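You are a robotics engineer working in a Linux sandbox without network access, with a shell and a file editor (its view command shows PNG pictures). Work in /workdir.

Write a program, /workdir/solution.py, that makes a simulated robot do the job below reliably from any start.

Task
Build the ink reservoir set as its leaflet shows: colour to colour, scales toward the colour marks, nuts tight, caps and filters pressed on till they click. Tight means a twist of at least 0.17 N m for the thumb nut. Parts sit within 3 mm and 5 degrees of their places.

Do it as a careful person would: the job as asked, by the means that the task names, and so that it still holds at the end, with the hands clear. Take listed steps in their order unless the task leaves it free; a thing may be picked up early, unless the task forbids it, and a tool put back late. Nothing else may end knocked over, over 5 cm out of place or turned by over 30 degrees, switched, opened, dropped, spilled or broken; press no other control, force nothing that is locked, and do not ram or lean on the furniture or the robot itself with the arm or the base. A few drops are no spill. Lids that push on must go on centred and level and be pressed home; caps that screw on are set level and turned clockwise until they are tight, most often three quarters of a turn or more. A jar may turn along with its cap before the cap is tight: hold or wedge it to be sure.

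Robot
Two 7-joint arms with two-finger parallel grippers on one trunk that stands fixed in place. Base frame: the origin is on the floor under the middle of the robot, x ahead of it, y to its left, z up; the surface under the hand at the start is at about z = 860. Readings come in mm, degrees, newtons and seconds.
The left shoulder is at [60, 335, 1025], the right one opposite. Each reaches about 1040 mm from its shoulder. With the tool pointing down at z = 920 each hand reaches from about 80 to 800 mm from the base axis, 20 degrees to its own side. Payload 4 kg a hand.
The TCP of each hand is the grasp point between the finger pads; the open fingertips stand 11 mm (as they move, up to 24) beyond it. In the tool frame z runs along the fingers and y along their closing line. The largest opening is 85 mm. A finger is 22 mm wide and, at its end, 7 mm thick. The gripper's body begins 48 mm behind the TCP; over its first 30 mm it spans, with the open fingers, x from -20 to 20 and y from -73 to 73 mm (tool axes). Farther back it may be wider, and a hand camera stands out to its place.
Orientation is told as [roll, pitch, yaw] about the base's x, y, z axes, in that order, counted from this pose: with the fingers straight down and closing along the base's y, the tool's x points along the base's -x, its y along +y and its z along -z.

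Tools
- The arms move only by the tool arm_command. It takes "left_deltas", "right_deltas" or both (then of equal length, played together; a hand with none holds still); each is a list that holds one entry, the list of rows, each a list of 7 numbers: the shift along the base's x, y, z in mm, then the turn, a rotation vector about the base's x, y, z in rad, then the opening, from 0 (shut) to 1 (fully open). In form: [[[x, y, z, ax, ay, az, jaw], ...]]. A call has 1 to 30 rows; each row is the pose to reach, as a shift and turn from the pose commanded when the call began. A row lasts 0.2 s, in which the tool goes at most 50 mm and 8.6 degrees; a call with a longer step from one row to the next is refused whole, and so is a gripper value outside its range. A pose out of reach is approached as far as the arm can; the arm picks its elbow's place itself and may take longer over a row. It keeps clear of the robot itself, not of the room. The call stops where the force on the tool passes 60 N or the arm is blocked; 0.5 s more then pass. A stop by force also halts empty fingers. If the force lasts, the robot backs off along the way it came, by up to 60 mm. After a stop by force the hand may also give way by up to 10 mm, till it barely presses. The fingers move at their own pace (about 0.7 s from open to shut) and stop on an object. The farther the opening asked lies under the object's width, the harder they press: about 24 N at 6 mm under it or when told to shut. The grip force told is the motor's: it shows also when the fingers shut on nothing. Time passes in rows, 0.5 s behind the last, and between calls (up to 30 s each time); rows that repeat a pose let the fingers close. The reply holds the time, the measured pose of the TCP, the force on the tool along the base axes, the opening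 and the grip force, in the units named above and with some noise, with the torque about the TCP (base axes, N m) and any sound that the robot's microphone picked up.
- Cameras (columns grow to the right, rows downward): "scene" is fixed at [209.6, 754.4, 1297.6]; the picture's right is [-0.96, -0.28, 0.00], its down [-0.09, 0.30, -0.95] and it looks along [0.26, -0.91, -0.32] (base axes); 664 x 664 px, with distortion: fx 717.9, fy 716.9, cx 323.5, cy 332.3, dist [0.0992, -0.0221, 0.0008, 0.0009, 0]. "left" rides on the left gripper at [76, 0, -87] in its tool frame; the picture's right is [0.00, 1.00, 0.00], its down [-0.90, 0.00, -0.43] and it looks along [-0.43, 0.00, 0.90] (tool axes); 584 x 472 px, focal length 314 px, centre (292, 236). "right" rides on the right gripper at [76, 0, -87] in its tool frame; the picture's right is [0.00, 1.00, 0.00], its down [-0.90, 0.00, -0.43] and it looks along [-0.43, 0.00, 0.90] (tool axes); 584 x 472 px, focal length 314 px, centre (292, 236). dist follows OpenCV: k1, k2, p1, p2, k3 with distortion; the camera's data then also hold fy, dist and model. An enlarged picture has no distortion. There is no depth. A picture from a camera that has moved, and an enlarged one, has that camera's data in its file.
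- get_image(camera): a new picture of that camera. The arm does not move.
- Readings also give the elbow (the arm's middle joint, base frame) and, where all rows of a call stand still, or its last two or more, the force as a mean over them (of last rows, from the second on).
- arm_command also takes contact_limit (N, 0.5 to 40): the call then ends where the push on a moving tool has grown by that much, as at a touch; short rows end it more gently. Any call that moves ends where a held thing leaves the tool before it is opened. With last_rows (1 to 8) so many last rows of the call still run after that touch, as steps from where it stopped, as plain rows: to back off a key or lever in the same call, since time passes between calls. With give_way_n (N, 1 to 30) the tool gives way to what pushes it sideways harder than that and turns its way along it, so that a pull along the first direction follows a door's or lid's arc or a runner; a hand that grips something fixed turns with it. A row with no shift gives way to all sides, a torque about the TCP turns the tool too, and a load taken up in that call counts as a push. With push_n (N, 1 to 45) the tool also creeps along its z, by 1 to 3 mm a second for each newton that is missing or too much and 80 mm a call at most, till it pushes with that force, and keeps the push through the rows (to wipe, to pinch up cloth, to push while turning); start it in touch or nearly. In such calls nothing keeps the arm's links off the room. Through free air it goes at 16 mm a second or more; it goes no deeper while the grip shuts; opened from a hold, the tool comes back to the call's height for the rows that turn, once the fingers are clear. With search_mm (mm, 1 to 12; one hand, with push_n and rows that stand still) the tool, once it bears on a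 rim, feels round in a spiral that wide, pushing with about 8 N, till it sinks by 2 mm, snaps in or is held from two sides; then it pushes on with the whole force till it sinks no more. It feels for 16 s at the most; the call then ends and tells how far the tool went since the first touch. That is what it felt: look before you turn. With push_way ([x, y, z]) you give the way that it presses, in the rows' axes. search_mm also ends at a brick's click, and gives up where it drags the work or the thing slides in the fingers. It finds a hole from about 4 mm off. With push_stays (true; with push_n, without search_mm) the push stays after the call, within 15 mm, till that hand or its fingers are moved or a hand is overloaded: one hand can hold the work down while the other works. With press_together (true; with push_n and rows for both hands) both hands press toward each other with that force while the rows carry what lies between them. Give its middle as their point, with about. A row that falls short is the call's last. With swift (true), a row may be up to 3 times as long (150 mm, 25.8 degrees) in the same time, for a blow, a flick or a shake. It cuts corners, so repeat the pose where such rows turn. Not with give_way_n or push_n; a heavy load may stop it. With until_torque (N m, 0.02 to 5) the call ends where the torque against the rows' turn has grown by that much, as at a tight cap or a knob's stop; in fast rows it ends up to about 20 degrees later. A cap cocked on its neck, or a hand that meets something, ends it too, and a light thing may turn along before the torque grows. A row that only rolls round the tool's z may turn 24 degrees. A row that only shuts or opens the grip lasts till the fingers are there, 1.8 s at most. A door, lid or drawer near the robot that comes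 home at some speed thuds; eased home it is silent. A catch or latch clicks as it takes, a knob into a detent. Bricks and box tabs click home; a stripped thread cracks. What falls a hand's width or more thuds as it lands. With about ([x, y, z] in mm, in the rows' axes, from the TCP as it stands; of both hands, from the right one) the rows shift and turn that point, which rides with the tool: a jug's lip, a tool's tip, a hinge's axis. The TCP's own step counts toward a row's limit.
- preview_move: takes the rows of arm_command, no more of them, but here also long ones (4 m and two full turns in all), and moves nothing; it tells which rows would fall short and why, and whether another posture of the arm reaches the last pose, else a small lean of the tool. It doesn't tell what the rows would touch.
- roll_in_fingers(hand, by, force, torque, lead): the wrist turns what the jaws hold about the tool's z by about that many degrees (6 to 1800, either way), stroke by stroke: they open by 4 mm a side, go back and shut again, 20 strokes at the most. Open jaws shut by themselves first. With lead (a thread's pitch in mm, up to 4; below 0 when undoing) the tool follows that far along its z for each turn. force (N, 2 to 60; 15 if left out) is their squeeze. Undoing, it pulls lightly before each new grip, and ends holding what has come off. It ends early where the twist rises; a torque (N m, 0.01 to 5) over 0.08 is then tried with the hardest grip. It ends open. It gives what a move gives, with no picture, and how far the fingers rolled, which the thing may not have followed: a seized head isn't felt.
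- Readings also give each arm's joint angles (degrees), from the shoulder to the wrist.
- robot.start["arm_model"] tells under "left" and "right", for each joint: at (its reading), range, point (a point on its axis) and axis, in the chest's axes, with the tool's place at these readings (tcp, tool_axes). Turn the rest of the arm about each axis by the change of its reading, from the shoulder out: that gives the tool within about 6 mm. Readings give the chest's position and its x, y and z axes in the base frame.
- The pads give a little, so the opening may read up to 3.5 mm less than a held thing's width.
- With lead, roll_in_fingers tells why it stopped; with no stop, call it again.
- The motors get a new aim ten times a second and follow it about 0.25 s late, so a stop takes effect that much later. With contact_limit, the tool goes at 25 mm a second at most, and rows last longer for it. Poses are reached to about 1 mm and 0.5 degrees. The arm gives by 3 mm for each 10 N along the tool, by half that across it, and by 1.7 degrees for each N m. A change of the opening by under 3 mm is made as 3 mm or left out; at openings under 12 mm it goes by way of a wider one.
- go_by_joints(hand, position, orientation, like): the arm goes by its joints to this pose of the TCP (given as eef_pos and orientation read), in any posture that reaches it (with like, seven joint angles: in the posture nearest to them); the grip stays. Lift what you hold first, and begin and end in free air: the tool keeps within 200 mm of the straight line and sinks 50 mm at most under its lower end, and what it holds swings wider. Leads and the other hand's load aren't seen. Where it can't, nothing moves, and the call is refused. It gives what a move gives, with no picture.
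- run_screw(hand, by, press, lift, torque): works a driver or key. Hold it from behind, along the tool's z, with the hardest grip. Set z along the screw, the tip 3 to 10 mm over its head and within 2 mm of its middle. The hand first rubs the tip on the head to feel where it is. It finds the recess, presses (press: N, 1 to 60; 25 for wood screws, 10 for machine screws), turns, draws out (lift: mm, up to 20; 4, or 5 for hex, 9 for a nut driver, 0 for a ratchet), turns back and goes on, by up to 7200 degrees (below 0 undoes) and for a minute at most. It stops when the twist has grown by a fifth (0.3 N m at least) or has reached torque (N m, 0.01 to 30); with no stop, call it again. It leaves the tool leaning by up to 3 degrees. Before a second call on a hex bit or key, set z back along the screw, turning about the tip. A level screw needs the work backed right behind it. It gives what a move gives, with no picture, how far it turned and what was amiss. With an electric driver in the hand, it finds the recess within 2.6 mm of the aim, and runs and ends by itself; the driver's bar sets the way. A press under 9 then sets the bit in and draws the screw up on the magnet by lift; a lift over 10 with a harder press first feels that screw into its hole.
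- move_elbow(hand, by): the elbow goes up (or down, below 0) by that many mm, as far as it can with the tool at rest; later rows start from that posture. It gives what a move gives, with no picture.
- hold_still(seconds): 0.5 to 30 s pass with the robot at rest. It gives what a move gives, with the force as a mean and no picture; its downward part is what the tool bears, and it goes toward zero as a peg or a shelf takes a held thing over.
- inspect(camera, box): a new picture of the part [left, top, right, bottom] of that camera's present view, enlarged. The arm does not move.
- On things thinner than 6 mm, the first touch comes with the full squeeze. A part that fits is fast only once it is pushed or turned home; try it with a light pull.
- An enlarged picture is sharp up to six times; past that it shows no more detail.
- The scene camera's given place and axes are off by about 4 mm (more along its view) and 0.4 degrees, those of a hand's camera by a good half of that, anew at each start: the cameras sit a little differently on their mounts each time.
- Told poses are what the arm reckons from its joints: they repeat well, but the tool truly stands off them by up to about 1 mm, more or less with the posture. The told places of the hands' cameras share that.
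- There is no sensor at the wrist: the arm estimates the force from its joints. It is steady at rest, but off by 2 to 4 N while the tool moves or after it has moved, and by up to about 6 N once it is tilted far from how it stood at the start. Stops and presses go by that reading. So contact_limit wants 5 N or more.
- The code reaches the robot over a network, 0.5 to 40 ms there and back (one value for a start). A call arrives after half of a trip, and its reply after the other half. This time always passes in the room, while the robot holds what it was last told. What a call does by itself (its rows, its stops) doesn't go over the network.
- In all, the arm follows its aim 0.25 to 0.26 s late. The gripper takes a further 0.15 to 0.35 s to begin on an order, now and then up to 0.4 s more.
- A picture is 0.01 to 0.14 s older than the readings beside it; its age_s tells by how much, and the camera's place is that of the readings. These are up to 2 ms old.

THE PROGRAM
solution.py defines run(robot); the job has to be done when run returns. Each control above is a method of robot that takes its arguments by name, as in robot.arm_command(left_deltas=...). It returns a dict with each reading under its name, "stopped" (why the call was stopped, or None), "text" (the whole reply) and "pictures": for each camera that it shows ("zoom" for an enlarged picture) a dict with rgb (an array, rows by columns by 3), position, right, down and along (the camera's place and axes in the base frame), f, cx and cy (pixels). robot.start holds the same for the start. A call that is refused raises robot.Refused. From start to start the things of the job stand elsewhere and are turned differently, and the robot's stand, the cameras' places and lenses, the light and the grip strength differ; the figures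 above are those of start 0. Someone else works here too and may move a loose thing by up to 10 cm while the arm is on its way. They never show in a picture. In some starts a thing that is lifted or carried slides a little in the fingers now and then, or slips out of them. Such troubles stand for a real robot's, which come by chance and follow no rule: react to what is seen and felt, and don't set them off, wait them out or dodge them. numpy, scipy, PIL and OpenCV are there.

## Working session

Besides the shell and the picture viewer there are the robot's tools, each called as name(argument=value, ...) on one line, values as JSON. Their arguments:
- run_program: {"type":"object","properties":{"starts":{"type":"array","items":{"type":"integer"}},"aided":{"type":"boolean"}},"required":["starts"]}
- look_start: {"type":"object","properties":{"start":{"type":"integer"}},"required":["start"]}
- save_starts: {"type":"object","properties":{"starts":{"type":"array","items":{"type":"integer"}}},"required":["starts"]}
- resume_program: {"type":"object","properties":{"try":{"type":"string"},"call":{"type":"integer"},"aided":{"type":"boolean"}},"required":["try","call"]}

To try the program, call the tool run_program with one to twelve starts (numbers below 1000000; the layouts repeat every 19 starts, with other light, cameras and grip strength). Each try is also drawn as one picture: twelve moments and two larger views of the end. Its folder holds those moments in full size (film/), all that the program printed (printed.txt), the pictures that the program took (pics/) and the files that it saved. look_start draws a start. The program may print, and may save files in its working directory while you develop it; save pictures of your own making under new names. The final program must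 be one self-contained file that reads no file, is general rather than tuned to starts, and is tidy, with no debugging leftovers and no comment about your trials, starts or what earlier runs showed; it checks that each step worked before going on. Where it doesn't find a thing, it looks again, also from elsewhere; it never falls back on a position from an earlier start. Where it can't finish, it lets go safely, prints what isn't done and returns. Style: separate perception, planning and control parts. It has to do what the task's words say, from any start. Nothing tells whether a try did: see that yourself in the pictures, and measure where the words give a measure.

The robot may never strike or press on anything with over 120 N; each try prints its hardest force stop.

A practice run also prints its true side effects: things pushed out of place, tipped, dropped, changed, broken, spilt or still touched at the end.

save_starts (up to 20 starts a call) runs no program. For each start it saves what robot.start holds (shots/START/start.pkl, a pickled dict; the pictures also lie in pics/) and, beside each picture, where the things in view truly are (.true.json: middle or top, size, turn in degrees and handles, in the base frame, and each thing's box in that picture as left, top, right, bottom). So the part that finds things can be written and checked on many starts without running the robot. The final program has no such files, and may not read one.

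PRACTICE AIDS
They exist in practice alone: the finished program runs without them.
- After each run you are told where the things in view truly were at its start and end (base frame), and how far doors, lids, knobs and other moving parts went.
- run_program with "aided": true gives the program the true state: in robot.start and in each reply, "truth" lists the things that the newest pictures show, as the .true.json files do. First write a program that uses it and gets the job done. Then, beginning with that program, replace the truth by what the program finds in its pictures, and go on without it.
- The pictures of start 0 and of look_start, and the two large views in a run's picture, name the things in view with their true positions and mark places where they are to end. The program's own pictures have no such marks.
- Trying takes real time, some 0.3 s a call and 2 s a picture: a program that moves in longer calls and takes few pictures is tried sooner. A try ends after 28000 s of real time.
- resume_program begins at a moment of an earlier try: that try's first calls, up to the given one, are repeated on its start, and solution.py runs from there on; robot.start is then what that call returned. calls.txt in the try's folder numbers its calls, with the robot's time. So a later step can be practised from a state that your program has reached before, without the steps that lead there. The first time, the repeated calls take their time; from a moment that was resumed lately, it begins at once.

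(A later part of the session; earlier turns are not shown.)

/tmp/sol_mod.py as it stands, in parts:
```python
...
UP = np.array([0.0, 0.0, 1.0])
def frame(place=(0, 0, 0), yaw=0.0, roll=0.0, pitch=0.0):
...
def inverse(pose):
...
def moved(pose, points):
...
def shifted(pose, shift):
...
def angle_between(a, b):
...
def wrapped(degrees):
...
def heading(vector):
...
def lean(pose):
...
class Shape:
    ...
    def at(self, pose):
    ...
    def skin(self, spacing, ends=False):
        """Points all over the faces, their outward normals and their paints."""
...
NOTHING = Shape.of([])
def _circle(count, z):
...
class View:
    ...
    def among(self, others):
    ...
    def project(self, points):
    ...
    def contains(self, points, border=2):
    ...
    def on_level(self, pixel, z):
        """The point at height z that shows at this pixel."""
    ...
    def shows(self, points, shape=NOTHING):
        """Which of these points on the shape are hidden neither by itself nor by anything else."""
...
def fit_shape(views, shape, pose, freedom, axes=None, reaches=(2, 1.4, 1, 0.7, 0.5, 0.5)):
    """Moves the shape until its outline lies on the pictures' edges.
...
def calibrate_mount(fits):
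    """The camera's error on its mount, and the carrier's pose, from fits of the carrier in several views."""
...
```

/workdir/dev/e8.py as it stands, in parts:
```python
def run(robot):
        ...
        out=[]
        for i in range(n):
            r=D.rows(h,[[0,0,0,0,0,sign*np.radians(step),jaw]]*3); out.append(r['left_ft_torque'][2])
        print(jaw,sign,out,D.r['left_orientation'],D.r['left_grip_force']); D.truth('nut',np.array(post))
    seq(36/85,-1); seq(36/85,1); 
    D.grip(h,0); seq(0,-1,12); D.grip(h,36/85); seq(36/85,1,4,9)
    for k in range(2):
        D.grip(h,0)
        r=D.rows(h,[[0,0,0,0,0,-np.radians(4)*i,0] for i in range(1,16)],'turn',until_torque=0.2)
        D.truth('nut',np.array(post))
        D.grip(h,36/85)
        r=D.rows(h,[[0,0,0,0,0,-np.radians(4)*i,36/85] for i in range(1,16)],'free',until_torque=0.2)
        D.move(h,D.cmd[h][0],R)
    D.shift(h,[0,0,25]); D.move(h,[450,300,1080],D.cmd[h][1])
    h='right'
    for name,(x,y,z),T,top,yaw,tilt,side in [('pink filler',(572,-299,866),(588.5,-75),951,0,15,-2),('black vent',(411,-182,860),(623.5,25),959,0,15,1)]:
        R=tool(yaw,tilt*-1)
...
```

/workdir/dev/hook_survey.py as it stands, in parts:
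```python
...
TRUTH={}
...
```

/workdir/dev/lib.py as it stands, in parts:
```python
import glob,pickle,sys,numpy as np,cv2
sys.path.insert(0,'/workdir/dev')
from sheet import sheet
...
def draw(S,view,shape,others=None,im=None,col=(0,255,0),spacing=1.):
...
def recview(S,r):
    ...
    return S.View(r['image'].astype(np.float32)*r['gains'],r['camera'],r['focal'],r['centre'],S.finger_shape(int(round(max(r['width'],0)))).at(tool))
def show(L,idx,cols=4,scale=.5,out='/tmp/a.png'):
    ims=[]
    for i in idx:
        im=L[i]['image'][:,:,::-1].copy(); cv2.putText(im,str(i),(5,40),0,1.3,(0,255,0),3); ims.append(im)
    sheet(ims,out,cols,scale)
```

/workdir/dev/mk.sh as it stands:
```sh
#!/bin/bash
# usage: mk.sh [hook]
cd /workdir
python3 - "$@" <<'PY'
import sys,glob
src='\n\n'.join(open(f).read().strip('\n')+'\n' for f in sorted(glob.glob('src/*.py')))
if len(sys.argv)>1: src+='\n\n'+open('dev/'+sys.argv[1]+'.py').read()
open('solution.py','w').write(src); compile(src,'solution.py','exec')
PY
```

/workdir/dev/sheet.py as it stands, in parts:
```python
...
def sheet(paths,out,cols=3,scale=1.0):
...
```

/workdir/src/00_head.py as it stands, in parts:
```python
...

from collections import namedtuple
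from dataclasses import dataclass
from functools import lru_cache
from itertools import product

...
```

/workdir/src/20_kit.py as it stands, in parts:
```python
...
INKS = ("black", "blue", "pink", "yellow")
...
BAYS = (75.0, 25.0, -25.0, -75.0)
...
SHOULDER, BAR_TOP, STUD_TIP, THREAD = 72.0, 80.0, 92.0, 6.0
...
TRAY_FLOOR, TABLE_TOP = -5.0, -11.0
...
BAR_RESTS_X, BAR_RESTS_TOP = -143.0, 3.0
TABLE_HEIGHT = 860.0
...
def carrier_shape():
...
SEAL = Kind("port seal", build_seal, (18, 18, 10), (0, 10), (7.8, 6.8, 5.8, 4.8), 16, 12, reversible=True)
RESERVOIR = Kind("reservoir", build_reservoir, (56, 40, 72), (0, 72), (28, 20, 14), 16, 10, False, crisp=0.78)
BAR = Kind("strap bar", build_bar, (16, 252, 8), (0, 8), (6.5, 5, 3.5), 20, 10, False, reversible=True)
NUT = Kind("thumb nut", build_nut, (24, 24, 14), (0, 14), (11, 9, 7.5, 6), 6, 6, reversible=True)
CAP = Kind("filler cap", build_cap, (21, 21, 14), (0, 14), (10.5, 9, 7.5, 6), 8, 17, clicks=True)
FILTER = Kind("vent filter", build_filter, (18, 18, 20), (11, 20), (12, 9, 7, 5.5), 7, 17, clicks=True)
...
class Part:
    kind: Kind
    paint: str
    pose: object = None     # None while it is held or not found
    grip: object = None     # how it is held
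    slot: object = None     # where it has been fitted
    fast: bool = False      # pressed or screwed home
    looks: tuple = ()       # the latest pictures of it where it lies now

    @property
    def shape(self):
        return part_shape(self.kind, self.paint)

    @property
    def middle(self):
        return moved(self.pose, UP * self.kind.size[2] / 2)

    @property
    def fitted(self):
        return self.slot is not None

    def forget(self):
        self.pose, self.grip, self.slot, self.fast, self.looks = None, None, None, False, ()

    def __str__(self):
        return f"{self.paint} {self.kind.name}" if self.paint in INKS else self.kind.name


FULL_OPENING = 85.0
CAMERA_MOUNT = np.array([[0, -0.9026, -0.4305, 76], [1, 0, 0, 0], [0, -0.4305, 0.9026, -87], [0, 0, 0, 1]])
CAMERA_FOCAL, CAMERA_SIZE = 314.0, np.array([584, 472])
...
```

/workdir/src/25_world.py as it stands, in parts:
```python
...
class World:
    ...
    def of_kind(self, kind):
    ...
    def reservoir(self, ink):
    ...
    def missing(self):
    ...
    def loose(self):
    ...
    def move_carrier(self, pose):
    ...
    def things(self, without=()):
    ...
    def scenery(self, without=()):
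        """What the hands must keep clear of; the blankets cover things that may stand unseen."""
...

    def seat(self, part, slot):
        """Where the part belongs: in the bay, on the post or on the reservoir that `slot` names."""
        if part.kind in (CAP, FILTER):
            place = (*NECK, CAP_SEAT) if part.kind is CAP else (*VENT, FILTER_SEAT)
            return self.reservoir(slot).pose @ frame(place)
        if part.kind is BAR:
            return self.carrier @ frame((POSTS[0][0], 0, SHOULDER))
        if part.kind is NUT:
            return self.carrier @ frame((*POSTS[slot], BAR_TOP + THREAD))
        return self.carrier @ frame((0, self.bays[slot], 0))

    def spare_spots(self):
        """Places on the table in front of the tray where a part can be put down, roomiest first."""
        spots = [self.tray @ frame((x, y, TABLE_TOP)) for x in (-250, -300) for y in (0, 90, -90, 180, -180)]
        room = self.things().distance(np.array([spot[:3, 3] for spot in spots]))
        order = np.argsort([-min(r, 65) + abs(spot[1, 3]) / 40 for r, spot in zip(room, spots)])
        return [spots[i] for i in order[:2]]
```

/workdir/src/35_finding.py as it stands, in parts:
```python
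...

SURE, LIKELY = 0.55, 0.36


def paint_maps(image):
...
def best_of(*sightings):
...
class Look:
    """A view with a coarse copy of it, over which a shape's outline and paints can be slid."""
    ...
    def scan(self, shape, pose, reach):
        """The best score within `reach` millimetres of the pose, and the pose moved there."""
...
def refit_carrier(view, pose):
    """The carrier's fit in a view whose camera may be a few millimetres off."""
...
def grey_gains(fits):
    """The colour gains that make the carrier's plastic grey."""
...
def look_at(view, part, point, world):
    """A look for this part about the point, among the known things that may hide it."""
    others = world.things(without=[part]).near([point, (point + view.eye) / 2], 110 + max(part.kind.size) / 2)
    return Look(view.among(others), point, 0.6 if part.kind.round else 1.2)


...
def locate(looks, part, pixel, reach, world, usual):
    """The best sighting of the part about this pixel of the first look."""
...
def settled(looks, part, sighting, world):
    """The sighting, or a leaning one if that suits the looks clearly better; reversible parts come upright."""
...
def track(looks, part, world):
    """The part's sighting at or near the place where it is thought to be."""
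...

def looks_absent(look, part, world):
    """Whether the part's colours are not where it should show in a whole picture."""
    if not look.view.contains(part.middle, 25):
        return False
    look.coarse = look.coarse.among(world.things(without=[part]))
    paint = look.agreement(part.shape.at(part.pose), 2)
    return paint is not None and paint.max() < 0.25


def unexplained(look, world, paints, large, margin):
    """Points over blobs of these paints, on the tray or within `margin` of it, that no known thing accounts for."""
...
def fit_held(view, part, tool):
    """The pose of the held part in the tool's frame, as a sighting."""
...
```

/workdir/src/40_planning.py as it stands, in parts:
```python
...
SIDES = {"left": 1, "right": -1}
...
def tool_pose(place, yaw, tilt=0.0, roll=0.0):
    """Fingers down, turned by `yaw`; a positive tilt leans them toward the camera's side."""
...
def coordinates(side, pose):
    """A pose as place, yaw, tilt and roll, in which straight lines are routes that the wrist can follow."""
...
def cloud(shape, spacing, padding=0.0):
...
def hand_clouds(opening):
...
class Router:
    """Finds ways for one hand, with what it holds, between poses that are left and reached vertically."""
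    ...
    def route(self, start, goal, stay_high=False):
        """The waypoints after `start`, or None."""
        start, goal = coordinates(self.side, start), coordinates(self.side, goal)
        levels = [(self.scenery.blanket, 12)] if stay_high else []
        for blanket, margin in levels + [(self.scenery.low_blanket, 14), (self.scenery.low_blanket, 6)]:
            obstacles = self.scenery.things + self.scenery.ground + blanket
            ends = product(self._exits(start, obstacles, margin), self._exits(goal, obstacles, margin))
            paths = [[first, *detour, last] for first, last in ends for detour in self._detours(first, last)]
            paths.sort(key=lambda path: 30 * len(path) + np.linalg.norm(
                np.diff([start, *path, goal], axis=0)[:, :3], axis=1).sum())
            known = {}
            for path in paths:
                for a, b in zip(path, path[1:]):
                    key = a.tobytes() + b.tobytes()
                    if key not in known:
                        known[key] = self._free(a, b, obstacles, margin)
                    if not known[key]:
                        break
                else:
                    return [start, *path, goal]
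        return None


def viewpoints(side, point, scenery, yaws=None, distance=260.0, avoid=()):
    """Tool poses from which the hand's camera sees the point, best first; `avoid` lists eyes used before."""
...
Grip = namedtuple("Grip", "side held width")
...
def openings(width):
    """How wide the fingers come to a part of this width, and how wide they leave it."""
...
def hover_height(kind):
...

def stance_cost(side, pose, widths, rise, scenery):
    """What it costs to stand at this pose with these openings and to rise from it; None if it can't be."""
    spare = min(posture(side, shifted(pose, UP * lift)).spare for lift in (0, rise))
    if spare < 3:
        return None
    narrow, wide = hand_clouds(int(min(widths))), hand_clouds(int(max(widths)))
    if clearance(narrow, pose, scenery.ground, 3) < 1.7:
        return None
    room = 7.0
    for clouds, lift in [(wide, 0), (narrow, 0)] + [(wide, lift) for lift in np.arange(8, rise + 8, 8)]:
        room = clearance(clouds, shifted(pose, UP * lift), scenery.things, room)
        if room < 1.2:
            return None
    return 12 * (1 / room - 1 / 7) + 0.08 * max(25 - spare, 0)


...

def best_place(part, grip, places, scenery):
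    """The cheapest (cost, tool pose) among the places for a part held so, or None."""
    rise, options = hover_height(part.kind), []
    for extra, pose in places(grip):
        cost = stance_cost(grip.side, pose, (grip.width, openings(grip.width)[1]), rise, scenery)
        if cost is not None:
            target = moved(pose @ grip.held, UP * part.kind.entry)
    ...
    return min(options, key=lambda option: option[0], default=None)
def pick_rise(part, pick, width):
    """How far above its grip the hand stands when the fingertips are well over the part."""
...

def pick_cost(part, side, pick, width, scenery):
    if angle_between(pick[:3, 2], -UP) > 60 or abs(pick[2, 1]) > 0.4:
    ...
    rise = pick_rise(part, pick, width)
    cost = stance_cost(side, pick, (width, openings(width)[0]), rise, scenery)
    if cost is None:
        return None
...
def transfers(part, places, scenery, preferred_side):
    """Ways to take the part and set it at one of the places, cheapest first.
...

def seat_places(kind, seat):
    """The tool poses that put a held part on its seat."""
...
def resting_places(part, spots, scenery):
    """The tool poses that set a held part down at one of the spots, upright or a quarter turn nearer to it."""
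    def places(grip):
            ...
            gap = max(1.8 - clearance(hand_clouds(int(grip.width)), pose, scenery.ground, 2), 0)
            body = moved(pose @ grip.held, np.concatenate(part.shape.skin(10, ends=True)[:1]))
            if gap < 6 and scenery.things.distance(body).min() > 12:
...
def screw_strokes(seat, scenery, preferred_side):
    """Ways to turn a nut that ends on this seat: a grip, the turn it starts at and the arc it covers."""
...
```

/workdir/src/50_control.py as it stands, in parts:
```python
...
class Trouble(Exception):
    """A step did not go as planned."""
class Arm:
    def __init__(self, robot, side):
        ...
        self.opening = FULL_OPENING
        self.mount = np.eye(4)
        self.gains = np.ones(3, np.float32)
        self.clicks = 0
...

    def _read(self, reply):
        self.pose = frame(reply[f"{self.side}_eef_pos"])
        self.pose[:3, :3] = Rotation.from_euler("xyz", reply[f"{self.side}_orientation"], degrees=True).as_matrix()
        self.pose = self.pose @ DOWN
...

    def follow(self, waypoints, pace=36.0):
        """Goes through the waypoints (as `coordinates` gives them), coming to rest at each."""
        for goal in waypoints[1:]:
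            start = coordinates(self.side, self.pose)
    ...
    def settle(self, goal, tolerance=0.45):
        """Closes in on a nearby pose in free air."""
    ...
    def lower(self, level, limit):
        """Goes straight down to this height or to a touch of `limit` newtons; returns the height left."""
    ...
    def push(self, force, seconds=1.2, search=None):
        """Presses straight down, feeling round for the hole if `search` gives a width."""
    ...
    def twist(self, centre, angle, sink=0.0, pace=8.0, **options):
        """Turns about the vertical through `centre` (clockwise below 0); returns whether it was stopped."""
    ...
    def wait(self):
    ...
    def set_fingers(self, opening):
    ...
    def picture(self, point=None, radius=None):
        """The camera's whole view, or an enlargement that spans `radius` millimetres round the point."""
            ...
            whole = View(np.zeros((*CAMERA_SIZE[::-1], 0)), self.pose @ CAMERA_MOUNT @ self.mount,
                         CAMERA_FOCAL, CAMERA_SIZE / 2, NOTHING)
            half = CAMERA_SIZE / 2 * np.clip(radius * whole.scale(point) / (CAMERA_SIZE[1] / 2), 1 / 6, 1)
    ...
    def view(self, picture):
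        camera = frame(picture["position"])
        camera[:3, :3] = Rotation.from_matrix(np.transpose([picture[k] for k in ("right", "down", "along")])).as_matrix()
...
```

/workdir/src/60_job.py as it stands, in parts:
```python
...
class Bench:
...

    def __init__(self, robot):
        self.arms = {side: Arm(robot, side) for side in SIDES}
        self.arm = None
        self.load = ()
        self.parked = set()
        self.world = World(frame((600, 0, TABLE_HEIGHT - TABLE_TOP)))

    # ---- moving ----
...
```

```bash
cd /workdir; rm src/60_job.py; python3 - <<'EOF'
s=open('src/50_control.py').read()
s=s.replace('''        self.mount = np.eye(4)
''','''        self.mount = np.eye(4)          # the camera's error on its mount
        self.bias = np.zeros(3)         # brings this arm's readings into line with the other's
''')
s=s.replace('''        self.pose = frame(reply[f"{self.side}_eef_pos"])
''','''        self.pose = frame(reply[f"{self.side}_eef_pos"] + self.bias)
''')
s=s.replace('''camera = frame(picture["position"])''','''camera = frame(picture["position"] + self.bias)''')
s=s.replace("CAMERA_FOCAL, CAMERA_SIZE / 2, NOTHING)","CAMERA_FOCAL, CAMERA_SIZE / 2)")
s=s.replace('''    def follow(self, waypoints, pace=36.0):
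        """Goes through the waypoints (as `coordinates` gives them), coming to rest at each."""
        for goal in waypoints[1:]:''','''    def follow(self, waypoints, pace=38.0):
        """Goes through the waypoints (as `coordinates` gives them), coming to rest at each."""
        for goal in waypoints:''')
s=s.replace('''    def _read(self''','''    @property
    def eye(self):
        return moved(self.pose, CAMERA_MOUNT[:3, 3])

    def _read(self''')
open('src/50_control.py','w').write(s)
s=open('src/40_planning.py').read()
s=s.replace("                    return [start, *path, goal]","""                    legs = zip([start, *path], [*path, goal])
                    return [end for begin, end in legs if np.abs(end - begin).max() > 0.5] or [goal]""")
s=s.replace("def stance_cost(side, pose, widths, rise, scenery):","def stance_cost(side, pose, widths, rise, scenery, slack=0.0):")
s=s.replace("    if spare < 3:\n","    if spare < 3 - 3 * slack:\n").replace("scenery.ground, 3) < 1.7:","scenery.ground, 3) < 1.7 - slack:").replace("        if room < 1.2:\n","        if room < 1.2 - slack:\n")
s=s.replace("def pick_cost(part, side, pick, width, scenery):","def pick_cost(part, side, pick, width, scenery, slack=0.0):").replace("(width, openings(width)[0]), rise, scenery)\n    if cost is None:","(width, openings(width)[0]), rise, scenery, slack)\n    if cost is None:")
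s=s.replace('''def best_place(part, grip, places, scenery):''','''def best_place(part, grip, places, scenery, slack=0.0):''').replace("openings(grip.width)[1]), rise, scenery)","openings(grip.width)[1]), rise, scenery, slack)")
s=s.replace('''def seat_places(''','''def displacement(kind, before, after):
    """The motion from one pose of a part to another, leaving out any turn of it that makes no difference."""
    if kind.round or kind.reversible:
        turns = np.arange(0, 360, 1 if kind.round else 180)
        local = before[:3, :3].T @ after[:3, :3]
        best = -np.degrees(np.arctan2(local[1, 0] - local[0, 1], local[0, 0] + local[1, 1]))
        after = after @ frame(yaw=turns[np.argmin(np.abs(wrapped(turns - best)))])
    return after @ inverse(before)


def difference(kind, before, after):
    """How far any point of a part lies from where it lay."""
    corners = moved(before, np.array(list(product((-0.5, 0.5), (-0.5, 0.5), (0, 1)))) * kind.size)
    return np.linalg.norm(moved(displacement(kind, before, after), corners) - corners, axis=1).max()


def seat_places(''')
s=s.replace("np.concatenate(part.shape.skin(10, ends=True)[:1])","part.shape.skin(10, ends=True)[0]")
open('src/40_planning.py','w').write(s)
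s=open('src/00_head.py').read()
s=s.replace("from itertools import product","from itertools import islice, product").replace("from collections import namedtuple","from collections import Counter, namedtuple")
open('src/00_head.py','w').write(s)
EOF
cat > src/60_bench.py <<'EOF'
# ======================================================================================
# Control: both arms at the bench, and looking about
# ======================================================================================

class Bench:
    """Moves the arms safely and keeps the picture of the world up to date."""

    def __init__(self, robot):
        self.arms = {side: Arm(robot, side) for side in SIDES}
        self.arm = self.arms["right"]
        self.parked = set()
        self.world = World(frame((600, 0, TABLE_HEIGHT - TABLE_TOP)))

    # ---- moving ----

    def route(self, side, start, goal, opening, part=None, held=None):
        """A way for the hand, empty or holding the part; None if there is none."""
        load = (cloud(part.shape.at(held), 6),) if part else ()
        router = Router(side, hand_clouds(int(max(opening, 0))) + load, self.world.scenery(without=[part]))
        return router.route(start, goal, stay_high=not part)

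    def travel(self, arm, goal):
        route = self.route(arm.side, arm.pose, goal, arm.width)
        if route is None:
            raise Trouble(f"there is no way for the {arm.side} hand")
        arm.follow(route)

    def park(self, side):
        if side not in self.parked:
            self.travel(self.arms[side], tool_pose((360, 470 * SIDES[side], 1100), 100 * SIDES[side]))
            self.parked.add(side)

    def use(self, side):
        """The arm of this side, with the other one out of its way."""
        self.park("left" if side == "right" else "right")
        self.parked.discard(side)
        self.arm = self.arms[side]
        return self.arm

    def sides_for(self, point):
        return sorted(SIDES, key=lambda side: -SIDES[side] * point[1] - 120 * (side == self.arm.side))

    def stand_to_see(self, point, sides=None, **wishes):
        """Brings a camera to where it sees the point; returns its arm, or None."""
        for side in sides or self.sides_for(point):
            arm = self.arms[side]
            for pose in islice(viewpoints(side, point, self.world.scenery(), **wishes), 4):
                route = self.route(side, arm.pose, pose, arm.width)
                if route:
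                    self.use(side).follow(route)
                    arm.set_fingers(FULL_OPENING)
                    arm.wait()
                    return arm
        return None

    # ---- getting to know the carrier and the cameras ----

    def find_carrier(self):
        best = best_of(*(find_carrier(arm.picture()) for arm in self.arms.values()))
        for x, y in product((600, 500, 700), (0, -120, 120)):
            if best.score <= LIKELY and self.stand_to_see(np.array([x, y, TABLE_HEIGHT]), distance=330):
                best = best_of(best, find_carrier(self.arm.picture()))
        if best.score <= LIKELY:
            raise Trouble("the carrier is not to be found")
        self.world = World(best.pose)

    def calibrate(self, side):
        """Finds the camera's place on its mount and its colour cast; returns the carrier's pose as it sees it."""
        sign, carrier, fits = SIDES[side], self.world.carrier, []
        point = moved(carrier, (0, 25 * sign, 10))
        for yaw in (0, 90, 180, 265):
            if self.stand_to_see(point, [side], yaws=sign * (yaw + np.array([0, 15, -15, 30])), distance=235):
                fit = refit_carrier(self.arm.picture(point, 95), carrier)
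                fits += [fit] if fit.support > 0.3 else []
        if len(fits) < 2:
            raise Trouble(f"the {side} camera does not see the carrier well")
        self.arm.gains = grey_gains(fits)
        self.arm.mount, carrier = calibrate_mount(fits)
        return carrier

    def read_marks(self):
        """Notes which ink belongs in which bay."""
        votes, eyes, carrier = 0, [], self.world.carrier
        for side in self.sides_for(carrier[:3, 3]) * 2:
            yaws = SIDES[side] * np.array([0, 15, 30, 330])
            if self.stand_to_see(moved(carrier, (-60, 0, 0)), [side], yaws=yaws, avoid=eyes):
                eyes.append(self.arm.eye)
                votes = votes + read_marks(self.arm.picture(moved(carrier, (-30, 0, 8)), 90), carrier)
                bays, inks = linear_sum_assignment(-votes)
                if np.sort(votes[bays, inks])[1] > 0.4:
                    self.world.bays = {INKS[ink]: BAYS[bay] for bay, ink in zip(bays, inks)}
                    return
        raise Trouble("the colour marks cannot be read")

    def get_to_know(self):
        self.find_carrier()
        self.world = World(self.calibrate("left"))
        self.arms["right"].bias = (self.world.carrier - self.calibrate("right"))[:3, 3] * [1, 1, 0]
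        self.arm.wait()
        self.read_marks()
        self.survey(self.world.parts, laps=2, everywhere=True)

    # ---- keeping track of the parts ----

    def close_look(self, part):
        view = self.arm.picture(part.middle, 0.6 * max(part.kind.size) + 20)
        return look_at(view, part, part.middle, self.world)

    def check(self, part, strict=True):
        """Looks closely at a loose part. One that does not show is forgotten, if `strict`."""
        look = self.close_look(part)
        earlier = [old for old in part.looks if angle_between(old.view.eye - part.middle, look.view.eye - part.middle) > 12]
        for looks in ([[look, *earlier[:2]]] if earlier else []) + [[look]]:
            sighting = track(looks, part, self.world)
            if sighting.score > (SURE if len(looks) > 1 or not strict else LIKELY):
                part.pose, part.looks = sighting.pose, tuple(looks)
                return True
        if strict:
            part.forget()
        return False

    def worth_a_look(self, part, view):
        """Whether this view would tell more of a loose part than those before."""
        distance = np.linalg.norm(view.eye - part.middle)
        if distance > 380 or not view.contains(part.middle, 35) or not is_exposed(view, part, self.world):
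            return False
        nearest = min((np.linalg.norm(look.view.eye - part.middle) for look in part.looks), default=1e3)
        angles = [angle_between(look.view.eye - part.middle, view.eye - part.middle) for look in part.looks]
        return distance < 0.6 * nearest or (len(angles) == 1 and angles[0] > 20)

    def look_around(self, threshold=SURE, margin=100):
        """From where the hand stands, notices loose parts that have moved and finds missing ones."""
        world, view = self.world, self.arm.picture()
        look = Look(view, view.on_level(view.centre, world.carrier[2, 3]), 0.1)
        for part in world.loose():
            absent = looks_absent(look, part, world)
            if absent or self.worth_a_look(part, view):
                self.check(part, strict=absent)
        for large, paints in product((True, False), PAINT_GROUPS):
            tried = []
            for point in unexplained(look, world, paints, large, margin):
                wanted = [part for part in world.missing() if part.kind is not BAR
                          and (part.kind is RESERVOIR) == large and {*paints} & {*part.shape.paints[:3 + (not large)]}]
                if not wanted or len(tried) > 5:
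                    break
                if all(np.linalg.norm(point - other) > 20 for other in tried) and world.things().distance(point[None]) > -1:
                    tried.append(point)
                    self.identify(point, wanted, large, threshold)

    def identify(self, point, wanted, large, threshold):
        """Looks closely at a blob and notes the wanted part that it turns out to be."""
        view, found = self.arm.picture(point, 85 if large else 36), []
        distinct = {(part.kind, part.paint): part for part in wanted}.values()
        looks = {part: [look_at(view, part, point, self.world)] for part in distinct}
        for usual in (True, False):
            found += [(locate(looks[part], part, view.project(point), 30 if large else 13, self.world, usual), part)
                      for part in distinct]
            sighting, part = max(found, key=lambda entry: entry[0].rank)
            if sighting.score > (SURE if large else 0.7):
                break
        sighting = settled(looks[part], part, sighting, self.world)
        if sighting.score > threshold:
            part.pose, part.looks = sighting.pose, tuple(looks[part])

    def find_bar(self, bar):
        world, eyes = self.world, []
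        rests = moved(world.tray, (BAR_RESTS_X, 0, BAR_RESTS_TOP + 4))
        around = list(product((0, -50, 50, -100, 100, 150), (0, -50, 50, -100, 100)))
        for offsets, usual in (([(0, 0)], True), (around, True), (around, False)):
            if self.stand_to_see(rests, distance=280 if len(offsets) == 1 else 340, avoid=eyes):
                eyes.append(self.arm.eye)
                view = self.arm.picture(rests, 130) if len(offsets) == 1 else self.arm.picture()
                looks = [look_at(view, bar, rests, world)]
                best = best_of(*(locate(looks, bar, view.project(rests + [x, y, 0]), 32, world, usual) for x, y in offsets))
                if best.score > SURE:
                    bar.pose, bar.looks = settled(looks, bar, best, world).pose, tuple(looks)
                    return

    def survey(self, wanted, near=None, laps=4, everywhere=False):
        """Looks over the bench from one place after another until the wanted parts are found."""
        world = self.world
        for bar in world.of_kind(BAR):
            if bar in wanted and bar.pose is None:
                self.find_bar(bar)
        points = [moved(world.tray, (x, y, 0)) for x, y in
                  ((-120, -200), (20, -200), (-140, 0), (20, 0), (-120, 190), (20, 190))]
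        if near is not None:
            points = [near, near] + sorted(points, key=lambda point: np.linalg.norm(point - near))
        eyes = {point.tobytes(): [] for point in points}
        for lap, point in product(range(laps), points):
            if all(part.pose is not None or part.kind is BAR for part in wanted) and (lap or not everywhere):
                return
            if self.stand_to_see(point, avoid=eyes[point.tobytes()]):
                eyes[point.tobytes()].append(self.arm.eye)
                self.look_around(np.interp(lap, (0, 3), (SURE, LIKELY)), 20 if everywhere and not lap else 130)
EOF
cat > src/70_job.py <<'EOF'
# ======================================================================================
# The job: handling the parts, and the leaflet's steps
# ======================================================================================

class Handler(Bench):
    """Takes parts, carries them and sets them down."""

    def plan(self, part, places):
        """The cheapest transfer of the part to one of the places that has routes, or None."""
        for plan in islice(transfers(part, places, self.world.scenery(without=[part]), self.arm.side), 12):
            side, held, width = plan.grip
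            over_pick = shifted(plan.pick, UP * pick_rise(part, plan.pick, width))
            over_place = shifted(plan.place, UP * hover_height(part.kind))
            if (self.route(side, self.arms[side].pose, over_pick, openings(width)[0])
                    and self.route(side, plan.pick, over_place, width, part, held)):
                return plan
        return None

    def approach(self, part, plan):
        """Goes over the part and looks at it; returns the grip's pose, or None if the plan no longer suits."""
        arm, width, before = self.use(plan.grip.side), plan.grip.width, part.pose
        self.open_for(arm, openings(width)[0])
        self.travel(arm, shifted(plan.pick, UP * pick_rise(part, plan.pick, width)))
        arm.set_fingers(openings(width)[0])
        arm.wait()
        if self.check(part):
            seen = part.pose
            self.look_around()
            part.pose = seen
        else:
            self.look_around()
        if part.pose is None or difference(part.kind, before, part.pose) > 5:
            return None
        pick = displacement(part.kind, before, part.pose) @ plan.pick
        fits = pick_cost(part, arm.side, pick, width, self.world.scenery(without=[part]), slack=0.7) is not None
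        return pick if fits else None

    @staticmethod
    def open_for(arm, opening):
        if opening < arm.opening:
            arm.set_fingers(opening)

    def take(self, part, grip, pick):
        """Comes straight down on the part, shuts the fingers and lifts it a little."""
        arm, rise = self.arm, pick_rise(part, pick, grip.width)
        arm.settle(shifted(pick, UP * rise))
        if arm.lower(pick[2, 3], 10) > 1.5:
            arm.rise(pick[2, 3] + rise - arm.pose[2, 3])
            raise Trouble(f"the fingers met something beside the {part}")
        arm.set_fingers(0.0)
        part.forget()
        part.grip = grip
        if not self.holds(part):
            arm.set_fingers(openings(grip.width)[0])
            arm.rise(rise)
            part.forget()
            raise Trouble(f"the fingers did not get the {part} right")

    def holds(self, part):
        least = 0.55 * part.grip.width if part.kind is SEAL else part.grip.width - 4
        return least < self.arm.width < part.grip.width + 2.5

    def see_held(self, part):
        """The held part's pose in the tool's frame."""
        arm, held = self.arm, part.grip.held
        if not self.holds(part):
            raise Trouble(f"the {part} has slipped in the fingers")
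        middle = moved(arm.pose @ held, UP * part.kind.size[2] / 2)
        sighting = fit_held(arm.picture(middle, 0.5 * max(part.kind.size) + 14), part, arm.pose)
        return sighting.pose if sighting.score > LIKELY else held

    def carry(self, part, place, places):
        """Carries the held part to just over its place, minding slips; returns the part's pose when placed."""
        arm, goal = self.arm, place @ part.grip.held
        for _ in range(6):
            over = shifted(place, UP * hover_height(part.kind))
            route = self.route(arm.side, arm.pose, over, part.grip.width, part, part.grip.held)
            if route is None:
                raise Trouble(f"there is no way to carry the {part}")
            planned = part.grip.held
            for waypoint in route:
                arm.follow([waypoint], 26)
                part.grip = part.grip._replace(held=self.see_held(part))
                if difference(part.kind, planned, part.grip.held) > 2.5:
                    break
            else:
                return goal
            choice = best_place(part, part.grip, places, self.world.scenery(), slack=0.5)
            if choice is None:
                raise Trouble(f"the {part} has slid too far in the fingers")
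            place, goal = choice[1], choice[1] @ part.grip.held
        raise Trouble(f"the {part} keeps sliding in the fingers")

    def let_go(self, part):
        """Opens the fingers and rises; the part stays where it is."""
        arm = self.arm
        pose, width = arm.pose @ part.grip.held, part.grip.width
        arm.set_fingers(openings(width)[1])
        part.forget()
        part.pose = pose
        arm.rise(pick_rise(part, arm.pose, width))
        arm.wait()

    def table_places(self, part):
        return resting_places(part, self.world.spare_spots(), self.world.scenery(without=[part]))

    def put_down(self, part, place=None):
        """Sets the held part down on the table."""
        places = self.table_places(part)
        if place is None:
            choice = best_place(part, part.grip, places, self.world.scenery(), slack=0.5)
            if choice is None:
                raise Trouble(f"there is no room to put the {part} down")
            place = choice[1]
        place = self.carry(part, place, places) @ inverse(part.grip.held)
        self.arm.lower(place[2, 3] - 0.5, 6)
        self.let_go(part)
        self.check(part)

    def set_aside(self, part):
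        """Moves a loose part to a free spot, nearer to upright if it is not; returns whether there was a way."""
        plan = self.plan(part, self.table_places(part))
        pick = self.approach(part, plan) if plan else None
        if pick is not None:
            self.take(part, plan.grip, pick)
            self.put_down(part, plan.place)
        return plan is not None

    def free(self, part):
        """Makes a part that cannot go straight to its seat easier to take."""
        neighbours = [(other.shape.at(other.pose).distance(part.middle[None])[0], index, other)
                      for index, other in enumerate(self.world.loose()) if other is not part]
        for other in [part] + [other for gap, _, other in sorted(neighbours) if gap < max(part.kind.size) + 60]:
            if self.set_aside(other):
                return
        self.look_again(part)
        raise Trouble(f"there is no way to take the {part}")

    def look_again(self, part):
        if self.stand_to_see(part.middle, avoid=[look.view.eye for look in part.looks], distance=220):
            self.look_around()
            if part.pose is not None:
                self.check(part)

    def recover(self):
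        """Frees the hand after a step that failed."""
        arm = self.arm
        for part in self.world.parts:
            if part.grip and arm.width > 4:
                self.put_down(part)
            elif part.grip:
                part.forget()
                self.last_seen[part] = np.r_[arm.pose[:2, 3], self.world.carrier[2, 3]]


class Builder(Handler):
    """Goes through the leaflet."""

    STAGES = ((SEAL, INKS), (RESERVOIR, INKS), (BAR, (0,)), (NUT, (0, 1)), (CAP, INKS), (FILTER, INKS))
    ATTEMPTS = 12

    def __init__(self, robot):
        super().__init__(robot)
        self.last_seen = {}

    def candidates(self, kind, slot):
        """The parts that may go to this slot; if one is there already, that one alone."""
        parts = [part for part in self.world.of_kind(kind) if part.paint == slot or part.paint not in INKS]
        return [part for part in parts if part.slot == slot] or [part for part in parts if not part.fitted]

    def undone(self):
        """For each stage in turn, its kind and the slots still to be done."""
        stages = [(kind, [slot for slot in slots if not any(part.fast for part in self.candidates(kind, slot))])
                  for kind, slots in self.STAGES]
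        return [(kind, slots) for kind, slots in stages if slots]

    def build(self):
        attempts = Counter()
        while self.undone():
            kind, slots = self.undone()[0]
            slot = min(slots, key=lambda slot: attempts[kind, slot])
            attempts[kind, slot] += 1
            if attempts[kind, slot] > self.ATTEMPTS:
                raise Trouble(f"a {kind.name} will not go to its place")
            try:
                self.recover()
                self.install(kind, slot)
            except Trouble as trouble:
                print(f"Trying again: {trouble}.")

    def install(self, kind, slot):
        world, parts = self.world, self.candidates(kind, slot)
        if all(part.pose is None for part in parts):
            self.survey(parts[:1], self.last_seen.get(parts[0]))
        parts = [part for part in parts if part.pose is not None]
        if not parts:
            raise Trouble(f"a {kind.name} is not to be found")
        seat = world.seat(kind, slot)
        parts.sort(key=lambda part: np.linalg.norm(part.middle - seat[:3, 3]))
        part = parts[0]
        if not self.sits(part, slot):
            places = seat_places(kind, seat)
            part, plan = next(((part, plan) for part in parts if (plan := self.plan(part, places))), (part, None))
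            self.last_seen[part] = part.middle
            if plan is None:
                return self.free(part)
            pick = self.approach(part, plan)
            if pick is None:
                raise Trouble(f"the {part} does not lie as it was seen")
            self.take(part, plan.grip, pick)
            self.insert(part, slot, self.carry(part, plan.place, places))
        part.slot = slot
        if kind is NUT:
            self.tighten(part)
        elif kind.clicks and not part.fast:
            self.press(part)
        part.fast = True

    def sits(self, part, slot):
        """Whether the part is on its seat, home or not."""
        error = inverse(self.world.seat(part.kind, slot)) @ part.pose
        play = THREAD if part.kind is NUT else 0
        error[2, 3] -= np.clip(error[2, 3], -play, 0)
        return difference(part.kind, np.eye(4), error) < 3

    def align(self, part, slot):
        """Looks at what the part goes on; returns the motion by which that lies off its noted place."""
        arm, world = self.arm, self.world
        seat = world.seat(part.kind, slot)
        owner = world.reservoir(slot) if part.kind in (CAP, FILTER) else None
        shape, pose = (owner.shape, owner.pose) if owner else (carrier_shape(), world.carrier)
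        others = world.things(without=[owner or "carrier"]) + part.shape.at(arm.pose @ part.grip.held)
        view = arm.picture(moved(seat, UP * part.kind.entry), 45 if owner or part.kind is NUT else 75).among(others)
        fit = fit_shape([view], shape, pose, (1.5, 1.5, 0.1, 0, 0, 0.1))
        if fit.support < 0.25:
            return np.eye(4)
        if owner:
            owner.pose = fit.pose
        else:
            world.move_carrier(fit.pose)
        return fit.pose @ inverse(pose)

    def insert(self, part, slot, goal):
        """Sets the held part on its seat from just above it, and lets go."""
        arm, kind = self.arm, part.kind
        for _ in range(3):
            goal = self.align(part, slot) @ goal
            place = goal @ inverse(part.grip.held)
            arm.settle(shifted(place, UP * (kind.entry + 4)))
            clicks, level = arm.clicks, place[2, 3]
            if arm.lower(level - 0.5, min(kind.push, 10)) > 3:
                arm.push(kind.push, search=2 if kind is NUT else 3)
            if arm.pose[2, 3] < level + 2.5:
                if kind.clicks and arm.clicks == clicks:
                    arm.push(kind.push, 2)
                self.let_go(part)
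                part.fast = kind.clicks and arm.clicks > clicks
                return self.confirm(part, slot)
            arm.rise(level + hover_height(kind) - arm.pose[2, 3])
            arm.wait()
            part.grip = part.grip._replace(held=self.see_held(part))
        raise Trouble(f"the {part} does not go on")

    def confirm(self, part, slot):
        """Checks by eye that the part is on its seat."""
        seat, eyes = self.world.seat(part.kind, slot), []
        expected = displacement(part.kind, part.pose, seat) @ part.pose if part.pose is not None else seat
        for _ in range(3):
            part.pose = expected
            sighting = see_seated(self.close_look(part), part)
            if sighting.score > LIKELY:
                part.pose = sighting.pose
                if self.sits(part, slot):
                    return
            eyes.append(self.arm.eye)
            self.stand_to_see(moved(seat, UP * part.kind.size[2]), avoid=eyes, distance=200)
        self.last_seen[part], part.fast = part.middle, False
        self.check(part)
        raise Trouble(f"the {part} is not on its seat")

    def press(self, part):
        """Presses a cap or a filter home with the shut fingertips."""
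        raise Trouble("no click")

    def tighten(self, nut):
        """Runs a nut down its stud stroke by stroke until it holds against the twist."""
        seat = self.world.seat(NUT, nut.slot) @ frame(-UP * THREAD)
        sink = lambda: nut.pose[2, 3] - seat[2, 3]
        stroke = next(iter(screw_strokes(seat, self.world.scenery(without=[nut]), self.arm.side)), None)
        if stroke is None:
            raise Trouble("the nut cannot be reached")
        arm, wide = self.use(stroke.side), openings(NUT.size[0])[1]
        start = lambda: frame(nut.pose[:3, 3], heading(seat[:3, 0]) + stroke.start) @ inverse(stroke.held)
        arm.set_fingers(wide)
        self.travel(arm, shifted(start(), UP * 22))
        arm.wait()
        nut.pose = frame(see_seated(self.close_look(nut), nut).pose[:3, 3])
        arm.settle(shifted(start(), UP * 20))
        if arm.lower(start()[2, 3], 10) > 1.5:
            raise Trouble("the fingers met something beside the nut")
        turned = 0
        while turned < 360 * (THREAD + 4):
            arm.set_fingers(0.0)
            slow = sink() < 1.2
            options = {"until_torque": 0.2} if slow else {}
            drop = min(stroke.arc / 360, max(sink(), 0))
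            stopped = arm.twist(nut.pose[:3, 3], -stroke.arc, drop, 4 if slow else 8, **options)
            nut.pose, turned = shifted(nut.pose, -UP * drop), turned + stroke.arc
            arm.set_fingers(wide)
            if stopped:
                break
            arm.twist(nut.pose[:3, 3], stroke.arc)
            arm.settle(start())
        arm.rise(22)
        arm.wait()
        self.confirm(nut, nut.slot)

    def finish(self):
        for side in SIDES:
            try:
                self.recover()
                self.park(side)
            except Trouble as trouble:
                print(f"Could not withdraw: {trouble}.")


def run(robot):
    builder = Builder(robot)
    try:
        builder.get_to_know()
        builder.build()
    except Trouble as trouble:
        print(f"Giving up: {trouble}.")
    builder.finish()
    for kind, slots in builder.undone():
        print(f"Not done: {len(slots)} x {kind.name}.")
EOF
python3 - <<'EOF'
s=open('/workdir/src/25_world.py').read()
s=s.replace("def seat(self, part, slot):","def seat(self, kind, slot):").replace("Where the part belongs","Where such a part belongs")
a=s.index("def seat("); b=s.index("def spare_spots")
s=s[:a]+s[a:b].replace("part.kind","kind")+s[b:]
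open('/workdir/src/25_world.py','w').write(s)
s=open('/workdir/src/35_finding.py').read()
s=s.replace('''SURE, LIKELY = 0.55, 0.36
''','''SURE, LIKELY = 0.55, 0.36
PAINT_GROUPS = (("orange",), ("yellow", "brass"), ("blue",), ("pink",), ("white",), ("black",))
''')
s=s.replace('''def looks_absent(''','''def see_seated(look, part):
    """The sighting of a part that should stand upright close to its noted pose."""
    rough = look.scan(part.shape, part.pose, 2)
    return look.fit(part.shape, rough.pose, (1, 1, 0.3, 0.1, 0.1, 0.5 * (not part.kind.round)))


def is_exposed(view, part, world):
    """Whether most of the part's top shows in the view."""
    points = part.middle + _circle(8, 0) * min(part.kind.size[:2]) * 0.4 + UP * part.kind.size[2] / 2
    return view.among(world.things(without=[part])).shows(points).mean() > 0.7


def looks_absent(''')
s=s.replace("    if not look.view.contains(part.middle, 25):\n","    if not look.view.contains(part.middle, 25) or not is_exposed(look.view, part, world):\n")
open('/workdir/src/35_finding.py','w').write(s)
s=open('/workdir/src/60_bench.py').read()
s=s.replace('''                wanted = [part for part in world.missing() if part.kind is not BAR
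                          and (part.kind is RESERVOIR) == large and {*paints} & {*part.shape.paints[:3 + (not large)]}]''','''                wanted = [part for part in world.missing() if part.kind is not BAR and (part.kind is RESERVOIR) == large
                          and (part.paint in paints or (part.kind is FILTER and "white" in paints))]''')
s=s.replace("        self.parked = set()\n","        self.parked = set()\n        self.last_seen = {}\n")
open('/workdir/src/60_bench.py','w').write(s)
s=open('/workdir/src/70_job.py').read()
s=s.replace('''    def __init__(self, robot):
        super().__init__(robot)
        self.last_seen = {}

''','')
open('/workdir/src/70_job.py','w').write(s)
EOF
cat > dev/hook.py <<'EOF'
import pickle,time,traceback,functools,builtins,os
LOG=open('log.txt','w'); T0=time.time(); NOW=[0.,0]; TRUTH={}; RECS=[]; STACK=[]; STATE={}
def log(*a): builtins.print('%4d %4.0f'%(NOW[1],NOW[0]),'  '*len(STACK),*a,file=LOG,flush=True)
def print(*a): log('PRINT',*a); builtins.print(*a)
def fmt(v):
    if isinstance(v,Sighting): return 'S%.2f %s'%(v.score,fmt(v.pose))
    if isinstance(v,Fit): return 'F%.2f %s'%(v.support,fmt(v.pose))
    if isinstance(v,Transfer): return 'T%.1f %s held%s pick%s place%s'%(v.cost,v.grip.side,fmt(v.grip.held),coordinates(v.grip.side,v.pick).round().astype(int).tolist(),coordinates(v.grip.side,v.place).round().astype(int).tolist())
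    if isinstance(v,np.ndarray) and v.shape==(4,4): return '%s^%.1f'%(v[:3,3].round(1).tolist(),min(lean(v),180-lean(v)))
    if isinstance(v,np.ndarray): return str(v.round(1).tolist())
    if isinstance(v,(float,np.floating)): return '%.1f'%v
    if isinstance(v,Kind): return v.name
    if isinstance(v,(Part,str,int,bool,np.bool_)) or v is None: return str(v)
    if isinstance(v,(list,tuple)) and len(v)<4 and not hasattr(v,'_fields'): return '['+','.join(map(fmt,v))+']'
    return '.'
class Spy:
    def __init__(s,r): s.r=r; s.start=r.start; s.Refused=r.Refused
    def __getattr__(s,n):
        f=getattr(s.r,n)
        def g(**k):
            reply=f(**k); NOW[1]+=1; NOW[0]=reply.get('time_s',NOW[0]); STATE['reply']=reply
            if reply.get('truth'): STATE['truth']=reply['truth']
            for l in reply['text'].splitlines():
                if l.startswith('heard') or 'short' in l or 'reach' in l: log('TXT',l[:160])
            if reply.get('stopped'): log('STOP',reply['stopped'][:140])
            return reply
        return g
def terr(part,pose=None):
    pose=part.pose if pose is None else pose
    ts=[t for t in STATE.get('truth',[]) if t['name']==str(part)]
    if pose is None or not ts: return ''
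    c=np.concatenate(part.shape.at(pose).corners()); m=(c.min(0)+c.max(0))/2
    t=min(ts,key=lambda t:np.linalg.norm(m-t['centre'])); e=m-t['centre']
    return 'err%s tilt%s%s'%(e.round(1).tolist(),t['tilt'],' BAD' if np.abs(e).max()>2.5 else '')
def wrap(owner,name,enter=False,after=None):
    f=getattr(owner,name) if owner else globals()[name]
    def g(*a,**k):
        t=time.time(); args=' '.join(x for x in map(fmt,a) if x!='.')
        if enter: log('>',name,args)
        STACK.append(name)
        try: r=f(*a,**k)
        finally: STACK.pop()
        extra=after(a,r) if after else ''
        if not enter: log(name,args,'->',fmt(r),extra,'(%.1fs)'%(time.time()-t) if time.time()-t>3 else '')
        return r
    setattr(owner,name,g) if owner else globals().__setitem__(name,g)
for n in 'install take carry insert put_down set_aside free survey tighten confirm press'.split(): wrap(Builder,n,True)
wrap(Builder,'plan'); wrap(Builder,'align'); wrap(Builder,'calibrate')
wrap(Builder,'check',after=lambda a,r:'%s n%d %s #%d'%(fmt(a[1].pose),len(a[1].looks),terr(a[1]),len(RECS)-1))
wrap(Builder,'identify',after=lambda a,r:' '.join('%s %s %s'%(p,fmt(p.pose),terr(p)) for p in a[2] if p.pose is not None)+' #%d'%(len(RECS)-1))
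wrap(None,'fit_held',after=lambda a,r:'%s w%.1f #%d'%(terr(a[1],a[2]@r.pose),STATE['B'].arm.width,len(RECS)-1))
wrap(None,'see_seated',after=lambda a,r:'%s #%d'%(terr(a[1],r.pose),len(RECS)-1))
for n in 'lower push twist'.split(): wrap(Arm,n,after=lambda a,r:'at%s w%.1f'%(fmt(a[0].pose),a[0].width))
_pic=Arm.picture
def pic(self,*a):
    v=_pic(self,*a); B=STATE['B']
    im=cv2.imencode('.jpg',np.clip(v.image/self.gains,0,255).round().astype(np.uint8)[:,:,::-1],[cv2.IMWRITE_JPEG_QUALITY,96,cv2.IMWRITE_JPEG_SAMPLING_FACTOR,cv2.IMWRITE_JPEG_SAMPLING_FACTOR_444])[1]
    RECS.append(dict(side=self.side,args=a,jpg=im,gains=self.gains,camera=v.camera,focal=v.focal,centre=v.centre,tool=self.pose,width=self.width,stack=list(STACK),truth=STATE.get('truth'),call=NOW[1],
        carrier=B.world.carrier,tray=B.world.tray,bays=B.world.bays,parts=[(p.pose,p.grip and tuple(p.grip),p.slot,p.fast) for p in B.world.parts])); return v
Arm.picture=pic
_init=Builder.__init__
def init(self,robot): STATE['B']=self; _init(self,robot)
Builder.__init__=init
_run=run
def run(robot):
    try: _run(Spy(robot))
    except Exception: log(traceback.format_exc()); builtins.print('CRASH',traceback.format_exc()[-600:])
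    log('END real %.0f s'%(time.time()-T0))
    pickle.dump(RECS,open('log.pkl','wb'))
EOF
cat >> dev/lib.py <<'EOF'
def recs(run):
    L=pickle.load(open(glob.glob('/workdir/runs/%03d_*'%int(run))[0]+'/log.pkl','rb'))
    class R(dict):
        def __missing__(s,k):
            s['image']=cv2.imdecode(s['jpg'],1)[:,:,::-1].copy(); return s['image']
    return [R(r) for r in L]
def recworld(S,r):
    W=S.World(r['carrier']); W.tray=r['tray']; W.bays=r['bays']
    for p,(pose,grip,slot,fast) in zip(W.parts,r['parts']): p.pose,p.grip,p.slot,p.fast=pose,grip and S.Grip(*grip),slot,fast
    return W
EOF
cat > dev/v.py <<'EOF'
# v.py run cols scale [o] idx...   (o: overlay the world model)
import sys; sys.path.insert(0,'/workdir/dev')
from lib import *
L=recs(sys.argv[1]); a=sys.argv[4:]; over='o' in a; ims=[]
if over: S=load('40')
for i in [int(x) for x in a if x!='o']:
    r=L[i]; im=r['image'][:,:,::-1].copy()
    if over:
        W=recworld(S,r); v=recview(S,r); sh=W.things()
        for p in W.parts:
            if p.grip: sh=sh+p.shape.at(r['tool']@p.grip.held)
        draw(S,v,sh,im=im,spacing=2.)
    cv2.putText(im,str(i),(5,40),0,1.3,(0,255,255),3); ims.append(im)
sheet(ims,'/tmp/a.png',int(sys.argv[2]),float(sys.argv[3]))
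EOF
dev/mk.sh hook; python3 - <<'EOF'
import sys,time; sys.path.insert(0,'/workdir/dev')
from lib import *
S=load()
D=pickle.load(open('/workdir/runs/017_start0/log.pkl','rb'))
W=S.World(D['carrier']); W.bays=dict(zip(S.INKS,S.BAYS))
for t in D['truth']:
    c=[q for q in W.parts if str(q)==t['name'] and q.pose is None]
    if c: c[0].pose=S.frame((*t['centre'][:2],t['foot_top_z'][0]),t['yaw']+90)
class A: pass
B=S.Builder.__new__(S.Builder); B.world=W; B.arms={}
for s in S.SIDES:
    a=A(); a.side=s; a.pose=S.tool_pose((360,470*S.SIDES[s],1100),100*S.SIDES[s]); B.arms[s]=a; B.arm=a
for kind,slots in B.STAGES:
    for slot in slots:
        ps=[p for p in B.candidates(kind,slot) if p.pose is not None]
        if not ps: continue
        p=ps[0]; t=time.time(); seat=W.seat(kind,slot); v=B.plan(p,S.seat_places(kind,seat))
        print(p,slot,v and (round(v.cost,1),v.grip.side,v.grip.held[:3,3].round(1),S.coordinates(v.grip.side,v.pick).round(),S.coordinates(v.grip.side,v.place).round()),round(time.time()-t,1))
        p.pose=seat; p.slot=slot
        if kind is S.NUT:
            p.pose=seat@S.frame((0,0,-6)); t=time.time(); st=S.screw_strokes(p.pose,W.scenery([p]),'right'); print([(s.side,s.start,s.arc) for s in st[:3]],time.time()-t)
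EOF
```

```text
port seal black (np.float64(4.0), 'right', array([-0. ,  0. , 27.5]), array([ 402.,   18.,  888., -180.,    0.,    0.]), array([ 604.,   25.,  899., -270.,    0.,   -0.])) 1.7
port seal blue (np.float64(8.4), 'right', array([ 6. ,  0. , 27.5]), array([ 405.,  -75.,  886., -180.,    0.,    0.]), array([604., -31., 899., -90.,  -0.,   0.])) 3.8
port seal pink (np.float64(3.8), 'right', array([-0. ,  0. , 27.5]), array([ 532.,  -47.,  894., -225.,    0.,    0.]), array([ 604.,  -75.,  899., -270.,    0.,   -0.])) 2.0
port seal yellow (np.float64(3.7), 'right', array([-0. ,  0. , 27.5]), array([ 505., -266.,  894.,  -90.,    0.,    0.]), array([ 604., -125.,  899.,  -90.,   -0.,    0.])) 1.5
black reservoir black (np.float64(5.4), 'left', array([-10.1,   0. ,  77.3]), array([630., 134., 944., 165.,  10.,  -0.]), array([604.,  21., 949., 270.,  10.,   0.])) 1.1
blue reservoir blue (np.float64(0.4), 'right', array([-7.6,  0. , 63.5]), array([ 456.,  137.,  930., -154.,   10.,    0.]), array([ 604.,  -22.,  935., -270.,   10.,   -0.])) 0.3
pink reservoir pink (np.float64(0.5), 'left', array([-7.6,  0. , 63.5]), array([616., 219., 930.,  92.,  10.,   0.]), array([604., -72., 935.,  90.,  10.,  -0.])) 0.4
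yellow reservoir yellow (np.float64(1.2), 'right', array([-7.6,  0. , 63.5]), array([ 533.,  197.,  930., -149.,   10.,    0.]), array([ 604., -122.,  935., -270.,   10.,   -0.])) 0.5
strap bar 0 (np.float64(3.1), 'right', array([-0. , -0. , 27.3]), array([ 461.,  -50.,  901., -270.,    0.,    0.]), array([ 608.,  -50.,  970., -270.,    0.,   -0.])) 0.4
thumb nut 0 (np.float64(4.4), 'right', array([ 3.9, -0. , 29. ]), array([ 689., -313.,  889.,  -15.,  -10.,    0.]), array([607.,  66., 986.,  -0., -10.,  -0.])) 1.3
[('left', np.int64(165), np.int64(150)), ('left', np.int64(180), np.int64(150)), ('left', np.int64(195), np.int64(150))] 0.3646962642669678
thumb nut 1 (np.float64(6.2), 'right', array([ 3.9, -0. , 29. ]), array([ 687., -263.,  889.,  -15.,  -10.,    0.]), array([ 607., -167.,  986., -315.,  -10.,   -0.])) 2.4
[('right', np.int64(-150), np.int64(150)), ('right', np.int64(-135), np.int64(150)), ('right', np.int64(-120), np.int64(150))] 0.3168058395385742
black filler cap black (np.float64(4.5), 'right', array([ 3. ,  0. , 27.8]), array([ 634., -290.,  894., -210.,    0.,    0.]), array([ 584.,   25.,  971., -180.,    0.,    0.])) 2.1
blue filler cap blue (np.float64(4.5), 'right', array([-3. ,  0. , 27.8]), array([ 505., -180.,  894.,  -15.,    0.,    0.]), array([584., -25., 971.,  -0.,  -0.,  -0.])) 4.2
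pink filler cap pink (np.float64(4.4), 'right', array([-3.6, -0. , 27.7]), array([ 573., -300.,  894.,  -30.,   10.,    0.]), array([588., -75., 971.,  -0.,  10.,  -0.])) 2.7
yellow filler cap yellow (np.float64(5.5), 'right', array([-3. ,  0. , 27.8]), array([ 445., -320.,  894., -180.,    0.,    0.]), array([ 584., -125.,  971.,   -0.,   -0.,   -0.])) 3.8
black vent filter black (np.float64(4.0), 'right', array([-1.9, -0. , 35.1]), array([ 407., -182.,  895., -180.,   10.,    0.]), array([ 620.,   26.,  987., -195.,   10.,    0.])) 1.9
```

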